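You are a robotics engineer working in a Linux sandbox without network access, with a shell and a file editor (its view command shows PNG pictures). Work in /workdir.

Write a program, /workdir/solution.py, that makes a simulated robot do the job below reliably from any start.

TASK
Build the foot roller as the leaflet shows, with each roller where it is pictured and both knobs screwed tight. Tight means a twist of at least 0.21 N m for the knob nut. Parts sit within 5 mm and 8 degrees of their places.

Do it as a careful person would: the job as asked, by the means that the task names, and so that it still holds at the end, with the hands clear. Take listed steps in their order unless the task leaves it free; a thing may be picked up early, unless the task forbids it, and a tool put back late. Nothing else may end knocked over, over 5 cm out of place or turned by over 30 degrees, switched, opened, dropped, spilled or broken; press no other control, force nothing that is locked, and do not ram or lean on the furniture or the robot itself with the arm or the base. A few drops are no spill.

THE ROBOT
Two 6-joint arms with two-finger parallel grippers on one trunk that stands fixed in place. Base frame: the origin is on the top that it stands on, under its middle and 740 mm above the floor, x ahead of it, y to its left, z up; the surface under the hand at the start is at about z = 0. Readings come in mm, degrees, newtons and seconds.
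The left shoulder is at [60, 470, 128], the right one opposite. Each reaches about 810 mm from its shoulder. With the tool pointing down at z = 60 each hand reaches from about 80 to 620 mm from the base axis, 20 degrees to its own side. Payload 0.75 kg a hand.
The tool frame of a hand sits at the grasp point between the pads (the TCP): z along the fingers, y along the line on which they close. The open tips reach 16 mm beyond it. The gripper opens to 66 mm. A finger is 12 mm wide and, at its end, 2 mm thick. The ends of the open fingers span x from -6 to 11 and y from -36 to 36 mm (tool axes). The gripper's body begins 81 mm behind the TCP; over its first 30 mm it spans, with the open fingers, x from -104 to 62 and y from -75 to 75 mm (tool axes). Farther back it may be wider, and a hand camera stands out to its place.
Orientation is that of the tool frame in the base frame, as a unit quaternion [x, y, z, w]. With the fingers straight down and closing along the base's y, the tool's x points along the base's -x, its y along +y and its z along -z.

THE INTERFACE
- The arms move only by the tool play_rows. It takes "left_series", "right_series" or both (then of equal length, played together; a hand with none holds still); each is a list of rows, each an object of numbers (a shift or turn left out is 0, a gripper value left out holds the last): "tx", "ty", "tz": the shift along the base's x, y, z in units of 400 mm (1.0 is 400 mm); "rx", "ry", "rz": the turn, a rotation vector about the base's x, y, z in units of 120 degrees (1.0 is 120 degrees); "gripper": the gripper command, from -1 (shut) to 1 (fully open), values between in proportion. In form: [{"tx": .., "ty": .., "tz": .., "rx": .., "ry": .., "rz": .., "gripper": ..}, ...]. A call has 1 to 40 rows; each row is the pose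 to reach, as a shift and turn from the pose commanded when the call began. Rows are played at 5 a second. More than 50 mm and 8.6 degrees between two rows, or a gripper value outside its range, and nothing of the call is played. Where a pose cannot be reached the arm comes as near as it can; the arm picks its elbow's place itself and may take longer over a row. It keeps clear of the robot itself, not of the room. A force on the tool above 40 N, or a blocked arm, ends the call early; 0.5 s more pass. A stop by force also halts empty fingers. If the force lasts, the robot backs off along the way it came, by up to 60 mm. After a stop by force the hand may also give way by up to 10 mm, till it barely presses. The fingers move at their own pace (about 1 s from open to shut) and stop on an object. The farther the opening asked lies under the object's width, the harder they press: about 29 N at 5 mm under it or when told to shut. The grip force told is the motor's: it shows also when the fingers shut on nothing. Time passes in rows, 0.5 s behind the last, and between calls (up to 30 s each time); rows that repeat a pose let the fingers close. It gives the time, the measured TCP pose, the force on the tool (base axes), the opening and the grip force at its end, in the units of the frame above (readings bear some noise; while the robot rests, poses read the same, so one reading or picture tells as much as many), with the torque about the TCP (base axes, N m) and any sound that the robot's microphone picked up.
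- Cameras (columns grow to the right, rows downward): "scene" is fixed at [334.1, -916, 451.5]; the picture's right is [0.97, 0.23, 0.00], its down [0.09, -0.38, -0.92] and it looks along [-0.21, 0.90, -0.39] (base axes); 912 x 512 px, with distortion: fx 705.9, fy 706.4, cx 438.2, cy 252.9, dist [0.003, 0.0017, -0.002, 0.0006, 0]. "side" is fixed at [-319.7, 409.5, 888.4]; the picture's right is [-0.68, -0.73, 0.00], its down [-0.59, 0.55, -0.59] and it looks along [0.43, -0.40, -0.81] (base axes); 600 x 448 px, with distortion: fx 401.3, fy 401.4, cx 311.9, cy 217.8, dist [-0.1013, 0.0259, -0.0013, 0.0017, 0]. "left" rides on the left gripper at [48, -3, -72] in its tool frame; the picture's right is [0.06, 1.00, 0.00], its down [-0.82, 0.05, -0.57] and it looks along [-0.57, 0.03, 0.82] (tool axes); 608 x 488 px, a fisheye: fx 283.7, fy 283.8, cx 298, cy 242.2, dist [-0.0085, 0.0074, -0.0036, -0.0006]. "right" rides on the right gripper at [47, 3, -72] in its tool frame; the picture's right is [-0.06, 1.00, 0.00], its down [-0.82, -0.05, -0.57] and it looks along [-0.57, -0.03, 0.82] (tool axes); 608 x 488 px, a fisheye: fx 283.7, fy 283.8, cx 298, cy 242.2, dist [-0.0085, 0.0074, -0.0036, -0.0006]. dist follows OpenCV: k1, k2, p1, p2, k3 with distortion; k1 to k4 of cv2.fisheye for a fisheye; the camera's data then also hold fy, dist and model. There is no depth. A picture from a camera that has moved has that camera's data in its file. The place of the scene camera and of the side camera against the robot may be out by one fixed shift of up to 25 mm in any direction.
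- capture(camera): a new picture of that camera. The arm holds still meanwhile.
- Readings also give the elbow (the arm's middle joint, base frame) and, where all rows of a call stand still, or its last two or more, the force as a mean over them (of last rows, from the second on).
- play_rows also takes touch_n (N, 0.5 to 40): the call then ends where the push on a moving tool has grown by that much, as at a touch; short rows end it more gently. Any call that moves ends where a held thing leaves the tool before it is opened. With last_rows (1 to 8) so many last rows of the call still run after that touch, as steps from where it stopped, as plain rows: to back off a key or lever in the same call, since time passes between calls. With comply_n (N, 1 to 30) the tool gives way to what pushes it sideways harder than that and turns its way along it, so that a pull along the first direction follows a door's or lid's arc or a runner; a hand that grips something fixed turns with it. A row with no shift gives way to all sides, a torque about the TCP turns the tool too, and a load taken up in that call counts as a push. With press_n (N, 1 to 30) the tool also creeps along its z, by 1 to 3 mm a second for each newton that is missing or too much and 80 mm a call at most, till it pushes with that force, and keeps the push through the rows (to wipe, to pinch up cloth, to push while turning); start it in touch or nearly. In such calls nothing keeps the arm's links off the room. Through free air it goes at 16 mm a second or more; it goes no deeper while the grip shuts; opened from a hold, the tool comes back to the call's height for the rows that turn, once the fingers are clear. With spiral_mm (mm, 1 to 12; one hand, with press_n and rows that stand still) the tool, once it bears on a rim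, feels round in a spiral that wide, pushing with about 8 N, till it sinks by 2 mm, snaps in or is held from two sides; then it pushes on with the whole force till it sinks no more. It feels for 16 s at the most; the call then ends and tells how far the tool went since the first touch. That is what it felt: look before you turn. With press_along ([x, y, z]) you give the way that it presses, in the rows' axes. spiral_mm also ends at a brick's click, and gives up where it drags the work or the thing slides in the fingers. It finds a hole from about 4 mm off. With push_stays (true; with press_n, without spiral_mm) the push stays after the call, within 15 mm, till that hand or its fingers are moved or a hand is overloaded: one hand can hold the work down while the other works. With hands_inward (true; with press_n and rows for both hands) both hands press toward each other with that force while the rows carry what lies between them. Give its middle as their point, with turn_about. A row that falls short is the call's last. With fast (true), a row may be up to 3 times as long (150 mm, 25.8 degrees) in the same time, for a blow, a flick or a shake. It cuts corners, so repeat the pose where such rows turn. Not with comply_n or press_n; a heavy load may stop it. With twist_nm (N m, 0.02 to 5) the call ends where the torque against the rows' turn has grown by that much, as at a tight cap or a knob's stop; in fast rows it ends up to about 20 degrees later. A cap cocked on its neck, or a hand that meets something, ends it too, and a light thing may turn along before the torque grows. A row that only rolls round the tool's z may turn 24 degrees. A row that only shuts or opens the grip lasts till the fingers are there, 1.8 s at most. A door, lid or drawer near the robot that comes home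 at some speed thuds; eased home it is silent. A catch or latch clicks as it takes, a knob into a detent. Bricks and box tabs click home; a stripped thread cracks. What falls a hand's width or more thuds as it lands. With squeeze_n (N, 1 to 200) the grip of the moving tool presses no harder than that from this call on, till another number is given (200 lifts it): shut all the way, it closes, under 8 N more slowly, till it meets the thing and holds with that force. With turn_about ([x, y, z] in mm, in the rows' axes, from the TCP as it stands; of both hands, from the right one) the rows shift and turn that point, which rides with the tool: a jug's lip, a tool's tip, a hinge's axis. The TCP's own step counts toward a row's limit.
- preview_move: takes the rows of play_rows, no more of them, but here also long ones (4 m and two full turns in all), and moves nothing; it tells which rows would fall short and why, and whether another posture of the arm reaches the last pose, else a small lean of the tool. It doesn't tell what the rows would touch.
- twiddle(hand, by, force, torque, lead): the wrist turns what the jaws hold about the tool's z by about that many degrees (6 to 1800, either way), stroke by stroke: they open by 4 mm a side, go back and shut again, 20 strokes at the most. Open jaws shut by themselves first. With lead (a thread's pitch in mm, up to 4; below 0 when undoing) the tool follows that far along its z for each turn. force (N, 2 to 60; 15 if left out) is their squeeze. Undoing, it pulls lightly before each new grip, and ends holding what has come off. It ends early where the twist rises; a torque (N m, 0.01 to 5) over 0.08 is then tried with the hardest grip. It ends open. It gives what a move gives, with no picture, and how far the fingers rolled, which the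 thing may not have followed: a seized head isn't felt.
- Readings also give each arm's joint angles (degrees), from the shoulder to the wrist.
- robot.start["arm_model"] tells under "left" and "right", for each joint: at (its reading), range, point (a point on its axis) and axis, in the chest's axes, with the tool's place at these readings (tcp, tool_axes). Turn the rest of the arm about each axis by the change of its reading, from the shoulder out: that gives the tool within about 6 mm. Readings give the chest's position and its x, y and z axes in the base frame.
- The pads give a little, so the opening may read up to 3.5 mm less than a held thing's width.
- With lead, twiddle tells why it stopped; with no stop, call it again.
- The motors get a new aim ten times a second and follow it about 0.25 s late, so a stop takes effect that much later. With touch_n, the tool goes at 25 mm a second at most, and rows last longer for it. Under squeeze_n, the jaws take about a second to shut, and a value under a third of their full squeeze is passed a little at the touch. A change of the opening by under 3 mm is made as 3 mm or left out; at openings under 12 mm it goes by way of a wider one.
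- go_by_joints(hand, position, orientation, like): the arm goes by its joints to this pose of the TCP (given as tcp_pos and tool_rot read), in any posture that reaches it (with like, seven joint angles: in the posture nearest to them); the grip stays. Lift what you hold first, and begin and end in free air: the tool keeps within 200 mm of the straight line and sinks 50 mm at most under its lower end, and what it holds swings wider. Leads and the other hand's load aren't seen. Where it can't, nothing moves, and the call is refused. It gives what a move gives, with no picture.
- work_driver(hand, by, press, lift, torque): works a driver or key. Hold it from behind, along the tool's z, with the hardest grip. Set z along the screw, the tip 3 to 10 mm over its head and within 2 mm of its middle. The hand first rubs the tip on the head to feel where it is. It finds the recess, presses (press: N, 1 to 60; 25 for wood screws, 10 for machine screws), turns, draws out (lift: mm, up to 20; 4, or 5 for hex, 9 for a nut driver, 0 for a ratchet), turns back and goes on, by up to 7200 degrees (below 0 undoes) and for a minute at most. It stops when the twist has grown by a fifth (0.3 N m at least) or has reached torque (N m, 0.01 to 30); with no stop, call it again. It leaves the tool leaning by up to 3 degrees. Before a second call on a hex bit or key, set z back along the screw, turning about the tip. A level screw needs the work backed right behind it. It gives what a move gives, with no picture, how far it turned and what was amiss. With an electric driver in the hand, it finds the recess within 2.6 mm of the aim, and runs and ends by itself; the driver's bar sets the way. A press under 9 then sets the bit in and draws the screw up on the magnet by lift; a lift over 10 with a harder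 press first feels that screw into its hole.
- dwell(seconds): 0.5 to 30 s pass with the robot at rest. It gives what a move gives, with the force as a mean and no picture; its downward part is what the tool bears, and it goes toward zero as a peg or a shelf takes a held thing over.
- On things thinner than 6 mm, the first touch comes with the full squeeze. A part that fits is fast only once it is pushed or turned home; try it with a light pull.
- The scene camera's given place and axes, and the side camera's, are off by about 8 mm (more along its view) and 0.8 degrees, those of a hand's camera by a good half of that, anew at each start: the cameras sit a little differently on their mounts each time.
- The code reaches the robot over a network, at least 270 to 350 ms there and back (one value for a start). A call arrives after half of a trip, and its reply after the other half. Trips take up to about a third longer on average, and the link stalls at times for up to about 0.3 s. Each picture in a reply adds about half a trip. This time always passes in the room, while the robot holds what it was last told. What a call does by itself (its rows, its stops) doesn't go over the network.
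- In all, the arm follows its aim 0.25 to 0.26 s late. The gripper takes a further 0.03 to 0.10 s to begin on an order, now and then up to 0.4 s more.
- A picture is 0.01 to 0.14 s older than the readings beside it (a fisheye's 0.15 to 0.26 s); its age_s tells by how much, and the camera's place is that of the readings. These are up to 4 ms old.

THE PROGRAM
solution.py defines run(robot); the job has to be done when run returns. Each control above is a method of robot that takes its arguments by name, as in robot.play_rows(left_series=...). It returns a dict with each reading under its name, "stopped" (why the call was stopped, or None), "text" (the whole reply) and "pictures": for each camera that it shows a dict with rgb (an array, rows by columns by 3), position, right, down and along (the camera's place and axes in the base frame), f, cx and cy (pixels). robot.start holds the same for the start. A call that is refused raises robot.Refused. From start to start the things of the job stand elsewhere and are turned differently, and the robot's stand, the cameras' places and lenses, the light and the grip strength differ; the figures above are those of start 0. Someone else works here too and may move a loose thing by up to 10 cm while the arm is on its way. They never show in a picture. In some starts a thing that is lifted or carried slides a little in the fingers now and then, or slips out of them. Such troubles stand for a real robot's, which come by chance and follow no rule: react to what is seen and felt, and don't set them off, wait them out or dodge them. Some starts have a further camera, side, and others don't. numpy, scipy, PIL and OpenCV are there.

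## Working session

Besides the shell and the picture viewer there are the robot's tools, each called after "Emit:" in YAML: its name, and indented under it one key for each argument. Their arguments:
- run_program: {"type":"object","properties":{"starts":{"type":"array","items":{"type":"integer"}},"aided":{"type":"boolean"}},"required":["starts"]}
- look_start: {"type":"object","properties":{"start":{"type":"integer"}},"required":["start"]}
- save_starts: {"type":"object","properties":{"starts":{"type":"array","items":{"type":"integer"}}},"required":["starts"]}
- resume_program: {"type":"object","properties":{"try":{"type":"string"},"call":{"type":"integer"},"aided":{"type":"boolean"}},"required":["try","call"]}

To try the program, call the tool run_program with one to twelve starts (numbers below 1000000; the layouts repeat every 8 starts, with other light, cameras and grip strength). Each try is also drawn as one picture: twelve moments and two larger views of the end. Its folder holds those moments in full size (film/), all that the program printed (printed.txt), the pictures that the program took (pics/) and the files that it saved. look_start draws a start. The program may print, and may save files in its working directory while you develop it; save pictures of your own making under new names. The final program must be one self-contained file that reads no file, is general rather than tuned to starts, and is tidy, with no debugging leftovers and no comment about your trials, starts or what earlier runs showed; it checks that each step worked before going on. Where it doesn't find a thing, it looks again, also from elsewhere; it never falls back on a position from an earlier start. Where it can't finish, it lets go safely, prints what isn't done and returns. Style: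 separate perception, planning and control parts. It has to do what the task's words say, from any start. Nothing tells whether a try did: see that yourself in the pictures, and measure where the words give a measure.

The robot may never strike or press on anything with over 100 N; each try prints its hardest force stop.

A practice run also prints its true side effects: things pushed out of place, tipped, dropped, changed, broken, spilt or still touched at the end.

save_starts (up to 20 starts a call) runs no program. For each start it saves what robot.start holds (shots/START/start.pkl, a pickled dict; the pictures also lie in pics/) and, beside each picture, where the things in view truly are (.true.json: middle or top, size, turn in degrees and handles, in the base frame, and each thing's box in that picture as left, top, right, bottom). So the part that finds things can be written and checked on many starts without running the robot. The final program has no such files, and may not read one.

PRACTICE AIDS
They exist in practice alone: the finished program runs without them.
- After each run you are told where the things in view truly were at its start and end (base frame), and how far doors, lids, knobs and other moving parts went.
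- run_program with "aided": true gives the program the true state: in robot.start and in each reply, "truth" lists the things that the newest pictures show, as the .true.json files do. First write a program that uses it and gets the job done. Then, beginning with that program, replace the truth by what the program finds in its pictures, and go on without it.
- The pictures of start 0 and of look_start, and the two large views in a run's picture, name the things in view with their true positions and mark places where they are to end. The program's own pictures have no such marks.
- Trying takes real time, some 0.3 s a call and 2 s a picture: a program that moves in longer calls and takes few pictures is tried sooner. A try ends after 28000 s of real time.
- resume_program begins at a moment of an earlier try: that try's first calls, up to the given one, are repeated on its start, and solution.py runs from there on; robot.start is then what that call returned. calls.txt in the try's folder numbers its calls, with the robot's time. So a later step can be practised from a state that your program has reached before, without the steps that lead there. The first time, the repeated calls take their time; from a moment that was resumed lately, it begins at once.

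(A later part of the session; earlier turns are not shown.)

```bash
cd /workdir; cat src/g_scene.py src/i_choose.py
```

```text
# ======================================================================================
# Perception: keeping track of the things
# ======================================================================================


class Scene:
    """What is known of the things on the table, on the frame and in the hand."""

    def __init__(self):
        self.things = []
        self.laid_out = []  # where the kit stood at first: there is table between these spots
        self.mishaps = []   # tool poses at which a step has failed

    def all_of(self, kind):
        return [thing for thing in self.things if thing.kind is kind]

    def beside(self, thing):
        return [other for other in self.things if other is not thing]

    def unused(self, kind):
        return [thing for thing in self.all_of(kind) if thing.carrier is not self.frame]

    def crowding(self, parts):
        """The small loose things that stand close to any of these parts."""
        return [thing for thing in self.things if thing.kind in (*ROLLERS, NUT) and not thing.carrier
                and thing not in parts and any(norm(thing.middle - part.middle) < 100 for part in parts)]

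    @property
    def frame(self):
        return self.all_of(FRAME)[0]

    @property
    def missing(self):
        return Counter(KIT) - Counter(thing.kind for thing in self.things)

    def move(self, thing, pose):
        change = pose @ inv(thing.pose)
        for other in self.things:
            if thing in (other, other.carrier):
                other.pose = change @ other.pose

    def take_stock(self, views):
        """Find what is missing; after the first time, also what has fallen over."""
        overhead, first = Overhead(views), not self.things
        if first:
            self.things += overhead.find({LEAFLET: 1}, self.things)
        self.things += overhead.find(self.missing & Counter([FRAME]), self.things)
        self.things += overhead.find(self.missing - Counter({FRAME: 1, AXLE: 3}), self.things, not first)
        for rack, at in itertools.product(self.all_of(RACK), RACK_SOCKETS):
            if self.missing[AXLE]:
                self.find_on(rack, AXLE, (*at, SOCKET_FLOOR), views)
        self.things += overhead.find(self.missing & Counter({AXLE: 3}), self.things, not first)
        if first:
            self.laid_out = [thing.foot[:2] for thing in self.things if thing.kind in KIT]

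    def find_on(self, stand, kind, foot, views):
        """Take note of a part at this place on the frame or the rack, if a new one is seen there."""
        thing = Thing(kind, stand.pose @ shift(*foot), stand)
        if any(norm(other.foot - thing.foot) < 15 for other in self.all_of(kind)):
            return None
        if not self.track_seated(thing, best_views(views, thing.top, 5), 0.44 if kind is AXLE else 0.34):
            return None
        self.things.append(thing)
        return thing

    def review(self, views):
        """Strike off the loose things whose places are seen to be empty, and find what is missing."""
        for thing in list(self.things):
            near = [v for v in best_views(views, thing.middle, 5) if norm(v.eye - thing.foot) < 1.6 * v.eye[2]]
            if thing.carrier or thing.kind not in KIT or not near:
                continue
            if thing.kind in STANDS:
                result = self.fit_whole(thing, near, (2, 2, 0.5, 0, 0, 1))
                if result.count > 80 and result.support < WELL_SEEN - 0.04:
                    self.relocate(thing, views)
            elif colour_share(thing, near, self.things) < 0.45 and not self.track(thing, near):
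                self.things.remove(thing)
        if self.missing:
            self.take_stock(views)

    def fit_whole(self, stand, views, spread, start=None):
        """Fit a stand together with what it carries, beginning at its known pose or at another."""
        pieces, others = list(stand.kind.pieces), []
        for thing in self.beside(stand):
            if thing.carrier is stand and thing.kind is not NUT:
                x, y, z = apply(inv(stand.pose), thing.top) - (0, 0, thing.kind.height)
                pieces += [replace(piece, centre=(x, y), low=piece.low + z, high=piece.high + z,
                                   rough=piece.rough + 0.4) for piece in thing.kind.pieces]
            else:
                others.append(thing)
        whole = Thing(replace(stand.kind, pieces=tuple(pieces)), stand.pose if start is None else start)
        return fit(whole, views, spread, others)

    def fit_stand(self, stand, views):
        """Fit the frame or the rack.  Long edges and evenly spaced holes also fit a lengthwise shift."""
        covered = any(other.carrier is stand and other.kind in ROLLERS for other in self.things)
        spread = (2.5, 2.5, 0.0 if covered else 0.5, 0, 0, 1.5)
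        near = self.fit_whole(stand, views, spread)
        rivals = [self.fit_whole(stand, views, spread, near.pose @ shift(way, 0, 0))
                  for way in np.arange(-52, 53, 13)]
        rival = max(rivals, key=lambda result: result.evidence)
        if rival.evidence > near.evidence + 5 and rival.support > near.support + 0.03:
            return self.fit_whole(stand, views, spread, rival.pose)
        return near

    def track(self, thing, views):
        """Measure a thing on the table anew, near its known place; False if it is not seen there."""
        if thing.kind in STANDS:
            result = self.fit_stand(thing, views)
            seen = result.count >= 20 and result.support > WELL_SEEN - 0.04 * (result.count > 150)
        else:
            size = norm(thing.kind.pieces[0].points, axis=1).max()
            spin = 0.0 if thing.kind in ROUND and thing.upright else np.degrees(2.5 / size)
            result = fit(thing, views, (2.5, 2.5, 0.5, 0, 0, spin), self.things)
            seen = self._borne_out(thing, result, views, WELL_SEEN)
        if seen:
            self.move(thing, result.pose)
        return seen

    def _borne_out(self, thing, result, views, support):
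        share = colour_share(replace(thing, pose=result.pose), views, self.beside(thing))
        return result.count >= 15 and result.support > support and (result.evidence > 20 or not share < 0.2)

    def relocate(self, stand, views):
        """Find the frame or the rack again after it was moved, with all that it carries."""
        known = [thing for thing in self.things if stand not in (thing, thing.carrier)]
        start, best = stand.pose, Fit(stand.pose, WELL_SEEN)
        guesses = Overhead(views).guesses(stand.kind, resting(stand.kind), 6, known, (stand.foot, 160))
        for pose in [start] + [raised(guess, start[2, 3]) for guess in guesses]:
            self.move(stand, pose if pose[:3, 0] @ start[:3, 0] > 0 else pose @ turn(2, 180))
            near = best_views(views, stand.foot, 6) or views
            for play in (8, 4):
                self.move(stand, self.fit_whole(stand, near, (play, play, 0, 0, 0, play / 2)).pose)
            result = self.fit_stand(stand, near)
            if result.count > 80 and result.support > best.support:
                best = result
        self.move(stand, best.pose)
        return best.count > 0

    def track_seated(self, thing, views, support=0.34):
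        """See whether a part sits on its stand; measure how an axle leans and how a nut stands."""
        others = self.beside(thing)
        if thing.kind is AXLE:
            pivot = thing.foot + thing.axis * 8
            upright = standing(*pivot[:2], heading(thing.pose[:3, 0]), pivot[2] - 8)
            propped = any(other.kind in ROLLERS and norm(other.foot - pivot) < 15 for other in others)
            play = 2.2 if propped else 1.2
            result = fit(replace(thing, pose=upright), views, (0.2, 0.2, 0.2, play, play, 0), others, shift(*pivot))
        elif thing.kind is NUT:
            result = max((fit(replace(thing, pose=raised(thing.pose, -drop) @ turn(2, spin)), views,
                              (2, 2, 2, 0, 0, 8), others) for spin in (0, 20, -20) for drop in (0, 5)),
                         key=lambda rival: rival.evidence)
        elif thing.kind is CHEEK:
            result = max((fit(replace(thing, pose=raised(thing.pose, lift)), views, (2, 2, 2, 0, 1.5, 1), others,
                              thing.pose) for lift in (0, 9)), key=lambda rival: rival.evidence)
            if result.pose[2, 3] > thing.foot[2] + 4:
                return False
        else:
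            result = fit(thing, views, (0.8, 0.8, 0.8, 0, 0, 0.4), others)
        seen = self._borne_out(thing, result, views, support)
        if seen and thing.kind in (AXLE, NUT):
            thing.pose = result.pose
        return seen

    def track_held(self, thing, view):
        """Measure how a thing sits in the fingers; it may have slid down or swung between them."""
        pivot = standing(*view.tool[:2, 3], heading(view.tool[:3, 1]) - 90, view.tool[2, 3])
        others = self.beside(thing)

        def attempt(pose):
            return fit(replace(thing, pose=pose), [view], (1.2, 0.7, 2.5, 0.7, 1.5, 0.7), others, pivot)

        best = attempt(thing.pose)
        slides = min(thing.crown - pivot[2, 3], 25) + np.arange(-min(thing.kind.height, 35), 15, 7)
        for swings in ((0,), (-10, 10), (-20, 20, -35, 35)):
            tries = [attempt(pivot @ turn(1, angle) @ shift(0, 0, -slide) @ inv(pivot) @ thing.pose)
                     for slide in slides for angle in swings]
            rival = attempt(max(tries + [best], key=lambda result: result.evidence).pose)
            if rival.evidence > best.evidence + 2:
                best = rival
            if best.support > 0.55:
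                break
        if best.support > 0.42:
            thing.pose = best.pose
        return best.support > 0.42


# ======================================================================================
# Planning: how to take a part and how to bring it to its place
# ======================================================================================


@dataclass(frozen=True)
class Handling:
    """How a kind of part is held and brought in.  Heights are those of its foot over the frame's."""

    hold: float      # height of the TCP over the part's foot
    leans: tuple     # how far the fingers may lean against the part's axis, the best first
    opening: float
    mouth: float     # height at which the part meets what it goes into or onto
    hover: tuple     # where the camera sees past it: ahead, aside and above the mouth


ROLLER_LEANS = (12, 0, 22, 32, -15)
HANDLING = {AXLE: Handling(112, (15, 5, 25, 35, -8), 34, BOARD_TOP, (0, 0, 45)),
            RIBBED: Handling(21, ROLLER_LEANS, 54, AXLE_TOP, (26, 0, 42)),
            KNOBBED: Handling(21, ROLLER_LEANS, 54, AXLE_TOP, (26, 0, 42)),
            LONG: Handling(44, ROLLER_LEANS, 54, AXLE_TOP, (26, 0, 42)),
            CHEEK: Handling(20, (0, 10, 20, 30), FULL_OPENING, STUD_TOP, (30, 100, 35)),
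            NUT: Handling(21, (8, 0, 16, 24, -10, 33, -22), 46, STUD_TOP, (22, 0, 18))}
YAWS = np.arange(0.0, 360.0, 15.0)
GRIP_SPINS = {CHEEK: (0.0,), NUT: np.arange(0.0, 360.0, 60.0)}
STROKE = 120.0


@dataclass
class Place:
    """Where a part is to be set, in the frame's axes, and the part once it has been seen there."""

    name: str
    kind: Kind
    foot: tuple
    part: Thing = None
    done: bool = False

    def pose(self, frame, height, spin=0.0):
        return frame.pose @ standing(*self.foot[:2], spin, height)


def leaflet_places():
    """All places, in the leaflet's order."""
    sides = ("left", "middle", "right")
    places = [Place(f"{side} axle", AXLE, (*at, SOCKET_FLOOR)) for side, at in zip(sides, SOCKETS)][::-1]
    heights = [BOARD_TOP] * 3
    for number, step in enumerate(ROLLER_STEPS, 3):
        for axle, kind in step:
            places.append(Place(f"{kind.name} of step {number}", kind, (*SOCKETS[axle], heights[axle])))
            heights[axle] += kind.height
    places.append(Place(CHEEK.name, CHEEK, (0, 0, SHOULDER)))
    return places + [Place(f"{side} knob nut", NUT, (*at, THREAD_START)) for side, at in zip(sides[::2], STUDS)]


@dataclass
class Choice:
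    """A pose of the tool for doing something, and how awkward it is."""

    cost: float = np.inf
    pose: np.ndarray = None


@dataclass
class Grasp(Choice):
    hand: str = None
    thing: Thing = None
    grip: np.ndarray = None   # the thing's pose in the tool's axes
    opening: float = 0.0
    entry: np.ndarray = None  # shift with which the hand comes down and goes up


@dataclass
class Delivery(Choice):
    spin: float = 0.0
    height: float = 0.0       # at which the part is let go


def cheapest(choices):
    return min(choices, key=lambda choice: choice.cost, default=Choice())


def strain(room, poses):
    """How awkward these tool poses are; infinite if one is out of reach or lacks room."""
    postures = [room.joints(pose) for pose in poses]
    if any(q is None for q in postures) or np.abs(np.diff(postures, axis=0)).max(initial=0) > 90:
        return np.inf
    gap, span = min(room.gap(q) for q in postures), max(room.span(q) for q in postures)
    if gap < 1.5:
        return np.inf
    return (max(11 - gap, 0) / 3) ** 2 + (max(span - 530, 0) / 35) ** 2 + (np.mean(postures, 0)[5] / 110) ** 2


def distrust(scene, pose):
    """The added cost of a tool pose like one that has failed before."""
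    return 5.0 * sum(norm(difference(pose, mishap)) < 28 for mishap in scene.mishaps)


def upright_grips(kind):
    """Ways to hold an upright part: the cost, and its pose in the tool's axes."""
    handling = HANDLING[kind]
    sides = {CHEEK: ((0, 0), (0, 180)), NUT: ((0, 30), (1, 15), (1, 45), (2.5, 0))}.get(kind, ((0, 0),))
    for (cost, spin), lean in itertools.product(sides, handling.leans):
        yield cost + ((lean - handling.leans[0]) / 12) ** 2, inv(pointing_down((0, 0, handling.hold), spin, lean))


def choose_grasp(kinematics, scene, thing, grip, pose=None):
    """The best way to come by this grip: at the given pose, else from any side of an upright thing."""
    poses = [thing.pose @ turn(2, spin) @ inv(grip) for spin in GRIP_SPINS.get(thing.kind, YAWS)]
    wide, outward = HANDLING[thing.kind].opening, (thing.middle - kinematics.shoulder) * (1, 1, 0)
    choices = []
    for opening, setback in itertools.product((wide, wide - 7), (0, 10, 20) if norm(outward) < 160 else (0,)):
        room, entry = Room(kinematics, scene.beside(thing), opening), shift(*setback * unit(outward))
        for tool in poses if pose is None else [pose]:
            lift = np.clip(225 - tool[2, 3], 40, 90)
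            cost = strain(room, [entry @ raised(tool, lift * share) for share in (0, 0.22, 0.55, 1)])
            cost += (wide - opening) / 4 + (setback / 6) ** 2 + distrust(scene, tool)
            choices.append(Grasp(cost, tool, kinematics.hand, thing, grip, opening, entry))
        if cheapest(choices).cost < 2:
            break
    return cheapest(choices)


def hover_pose(room, tool, kind):
    """From the tool's pose at the mouth, the pose from which the camera sees the place."""
    ahead, aside, above = HANDLING[kind].hover
    across = unit(tool[:3, 1] * (1, 1, 0))
    poses = [shift(*(ahead * np.cross(across, UP) + side * aside * across + above * UP)) @ tool
             for side in ((-1, 1) if aside else (0,))]
    return min(poses, key=lambda pose: strain(room, [pose])) if aside else poses[0]


def choose_delivery(kinematics, scene, place, grip, load=None):
    """The best turn of a held part about its place's axis, and how far down the hand can take it."""
    room = Room(kinematics, scene.beside(load), place.kind.width + 9)
    mouth, seat = HANDLING[place.kind].mouth, place.foot[2]
    entrance = place.pose(scene.frame, mouth + 8)[None, :3, 3]
    choices = []
    for spin in (0.0,) if place.kind is CHEEK else YAWS:
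        tool = place.pose(scene.frame, mouth, spin) @ inv(grip)
        lowest = mouth - 24 if place.kind in ROLLERS else seat
        hover = hover_pose(room, tool, place.kind)
        cost = strain(room, [raised(tool, lowest - mouth), tool, hover]) + distrust(scene, tool)
        cost += sum(2 * room.solids.hide(entrance, (pose @ kinematics.true_mount)[:3, 3], 6).any()
                    for pose in (tool, hover))
        while cost < np.inf and lowest > seat + 2 and room.gap_at(raised(tool, lowest - 8 - mouth)) > 8:
            lowest = max(lowest - 8, seat + 2)
        choices.append(Delivery(cost + (lowest - seat) / 25, tool, spin, lowest))
    return cheapest(choices)


def choose_fetch(arms, scene, place):
    """The best hand, part and grasp for filling a place."""
    best = Choice()
    for (cost, grip), kinematics in itertools.product(upright_grips(place.kind), arms):
        parts = [thing for thing in scene.unused(place.kind)
                 if thing.upright and norm(thing.foot - kinematics.shoulder) < 720]
        if cost > best.cost or not parts:
            continue
        cost += choose_delivery(kinematics, scene, place, grip).cost
        for thing in parts:
            if cost < best.cost - 0.2:
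                grasp = choose_grasp(kinematics, scene, thing, grip)
                best = cheapest([best, replace(grasp, cost=cost + grasp.cost)])
    return best


def choose_regrip(arms, scene, thing):
    """The best hand and grasp for taking hold of an upright part where it sits."""
    ways = [(cost, choose_grasp(kinematics, scene, thing, grip))
            for (cost, grip), kinematics in itertools.product(upright_grips(thing.kind), arms)]
    return cheapest(replace(grasp, cost=cost + grasp.cost) for cost, grasp in ways)


def choose_tightening(arms, scene, place):
    """A grasp on the cheek's far end, and one for the other hand from which it can turn the nut."""
    cheek, nut, end = scene.all_of(CHEEK)[0], place.part, -np.sign(place.foot[0])
    nut_grip = inv(pointing_down((0, 0, HANDLING[NUT].hold), 30))
    pairs = []
    for helper, worker in itertools.permutations(arms):
        for along, lean in itertools.product((80, 95), (35, 45, 25)):
            steady = choose_grasp(helper, scene, cheek, inv(pointing_down((end * along, 0, 16), 90 + 90 * end, lean)))
            room = Room(worker, [*scene.beside(nut), Thing(GRIPPER, steady.pose)], HANDLING[NUT].opening)
            for spin in GRIP_SPINS[NUT] if steady.cost < np.inf else ():
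                tool = nut.pose @ turn(2, spin) @ inv(nut_grip)
                sweep = [raised(tool, 5) @ turn(2, angle) for angle in np.linspace(0, STROKE + 10, 6)]
                cost = strain(room, [raised(tool, 36)] + sweep) + distrust(scene, tool)
                cost += steady.cost + ((lean - 38) / 10) ** 2 + (along - 80) / 15
                pairs.append((steady, Grasp(cost, tool, worker.hand, nut, nut_grip, HANDLING[NUT].opening, np.eye(4))))
    return min(pairs, key=lambda pair: pair[1].cost, default=(Choice(), Choice()))


# ======================================================================================
# Planning: standing a fallen part up, or passing one on by way of the table
# ======================================================================================


def set_down_pose(kind, grip):
    """The tool's pose that has a held part on the table: upright if the grip allows, else on its side."""
    lean = heading(-grip[(2, 0), 2])
    tool = pointing_down((0, 0, 0), 0, lean if abs(lean) < 58 else lean - 90 * np.sign(lean))
    if abs(lean) < 58:
        tool = moved(tool, np.r_[0, 0, 0, swing((tool @ grip)[:3, 2], UP)])
    part = Thing(kind, tool @ grip)
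    return shift(*-part.core[:2], -part.heights.min()) @ tool


def tip_excess(tool):
    """How far the tool has to go back along its z for the fingertips to clear the table."""
    return (2.5 - apply(tool, [(-6, 0, 16), (6, 0, 16)])[:, 2].min()) / -tool[2, 2]


def righting_grasps(thing):
    """Ways to take a fallen part: the cost, the tool's pose and the grip.  Leaning fingers can tip it up."""
    if thing.kind is CHEEK:
        return
    stances = [thing.pose]
    if thing.kind in ROUND:
        stances.append(thing.pose @ shift(0, 0, thing.kind.height) @ turn(0, 180))
    for stance in stances:
        tilt = angle_between(stance[:3, 2], UP)
        yaws = [heading(stance[:3, 2])] if tilt < 160 else heading(stance[:3, 1]) + GRIP_SPINS[NUT]
        half, level = min(tilt, 90) / 2, max(90 - tilt, 0)
        ways = [(0, 0, -half), (1, 0, 7 - half)] + [(25, 0, level), (25, 180, -level)] * bool(tilt < 160)
        offsets = (0, 22, -22) if thing.kind is AXLE else (0,)
        for yaw, (cost, about, lean), offset in itertools.product(yaws, ways, offsets):
            tool = pointing_down(thing.core + offset * stance[:3, 2], yaw + about, lean)
            back = max(tip_excess(tool), tip_excess(set_down_pose(thing.kind, inv(tool) @ stance)) + 1, 4)
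            tool = tool @ shift(0, 0, -back)
            yield cost + abs(offset) / 5, tool, inv(tool) @ stance


def free_spots(kinematics, scene, load, goal):
    """Spots on the table within reach, with their costs: the best have room and are near the goal."""
    x, y, _ = kinematics.shoulder
    table = cv2.convexHull(np.float32([*scene.laid_out, (x, y), (x, -y), (0, 0)]))
    spots = np.array([(*spot, 10) for spot in itertools.product(range(-200, 500, 25), range(-475, 500, 25))
                      if cv2.pointPolygonTest(table, spot, True) > 10 and 180 < norm(np.subtract(spot, (x, y))) < 620])
    tall = Room(kinematics, [thing for thing in scene.things if thing.kind in (*STANDS, LEAFLET)], 0).solids
    costs = (norm(spots[:, :2] - goal[:2], axis=1) / 60 + (np.maximum(115 - tall.distance(spots), 0) / 16) ** 2
             + (np.maximum(65 - Solids(scene.beside(load)).distance(spots), 0) / 12) ** 2)
    return [(costs[k], spots[k, :2]) for k in np.argsort(costs)[:16]]


def choose_put_down(kinematics, scene, load, grip, goal):
    """Where and how turned to set a held part on the table, so that it can be taken again."""
    others, pose = scene.beside(load), set_down_pose(load.kind, grip)
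    room = Room(kinematics, others, HANDLING[load.kind].opening, load.kind, grip)
    empty = Room(kinematics, others, HANDLING[load.kind].opening)
    choices = []
    for (cost, spot), yaw in itertools.product(free_spots(kinematics, scene, load, goal), YAWS[::2]):
        tool = standing(*spot, yaw) @ pose
        cost += strain(room, [raised(tool, 5), raised(tool, 50)]) + distrust(scene, tool)
        part = Thing(load.kind, tool @ grip)
        if cost < np.inf and not part.upright:
            cost += min((extra + strain(empty, [raised(again, 5), raised(again, 90)])
                         for extra, again, _ in righting_grasps(part)), default=0)
        choices.append(Choice(cost, tool))
    return cheapest(choices)


def hemmed_in(arms, scene, places):
    """The nuts that stand too near the frame to be taken once it is built up."""
    later = Scene()
    later.things = [thing for thing in scene.things if thing.kind in (*STANDS, LEAFLET, NUT)]
    later.things += [Thing(p.kind, p.pose(scene.frame, p.foot[2])) for p in places if p.kind is not NUT]
    return [nut for nut in scene.unused(NUT) if nut.upright and not any(
        cost < 4.5 and cost + choose_grasp(kinematics, later, nut, grip).cost < 4.5
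        for (cost, grip), kinematics in itertools.product(upright_grips(NUT), arms))]


def choose_relay(arms, scene, parts, goal):
    """The best grasp on one of these parts for setting it down anew, handier for its goal."""
    choices = []
    for thing, kinematics in itertools.product(parts, arms):
        ways = [(cost, None, grip) for cost, grip in upright_grips(thing.kind)]
        for cost, tool, grip in ways if thing.upright else righting_grasps(thing):
            grasp = choose_grasp(kinematics, scene, thing, grip, tool)
            if grasp.cost < np.inf:
                choices.append((replace(grasp, cost=cost + grasp.cost), kinematics))
    return next((grasp for grasp, kinematics in sorted(choices, key=lambda pair: pair[0].cost)[:8]
                 if choose_put_down(kinematics, scene, grasp.thing, grasp.grip, goal).cost < np.inf), Choice())


# ======================================================================================
# Planning: where to look from
# ======================================================================================

# Views of the table: distance and bearing from the shoulder, height, and the tool's yaw, lean and roll.
SURVEY = ((260, 10, 270, 40, -5, 0), (320, 35, 255, -50, 0, 10), (330, 55, 255, 100, 0, 0),
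          (420, 58, 260, 60, 10, 0), (480, 72, 255, 10, 25, 0), (400, 80, 255, -50, 0, -5),
          (380, 66, 260, -110, 0, 0), (300, 92, 270, -45, 5, -10), (190, 100, 255, 30, -5, 10),
          (200, 62, 280, 0, -15, -8), (260, 70, 255, 0, 30, 0), (330, 62, 320, 0, 10, 0))
AT_REST = (260, 10, 275, 0, 0, 0)


def survey_pose(kinematics, distance, bearing, z, yaw, lean, roll):
    inward = -np.sign(kinematics.shoulder[1])
    spot = kinematics.shoulder[:2] + distance * turn(2, inward * bearing)[:2, 0]
    return pointing_down((*spot, z), inward * (bearing + yaw), lean, inward * roll)


def side_views(room, frame, place):
    """Tool poses from which the camera sees a place from either side of the frame."""
    for side in (90, -90):
        poses = [(place.pose(frame, 230, side + aside) @ pointing_down((-110, 0, 0), 0), aside)
                 for aside in range(-60, 61, 20)]
        best = cheapest(Choice(strain(room, [pose]) + (aside / 40) ** 2, pose) for pose, aside in poses)
        if best.cost < np.inf:
            yield best.pose
```

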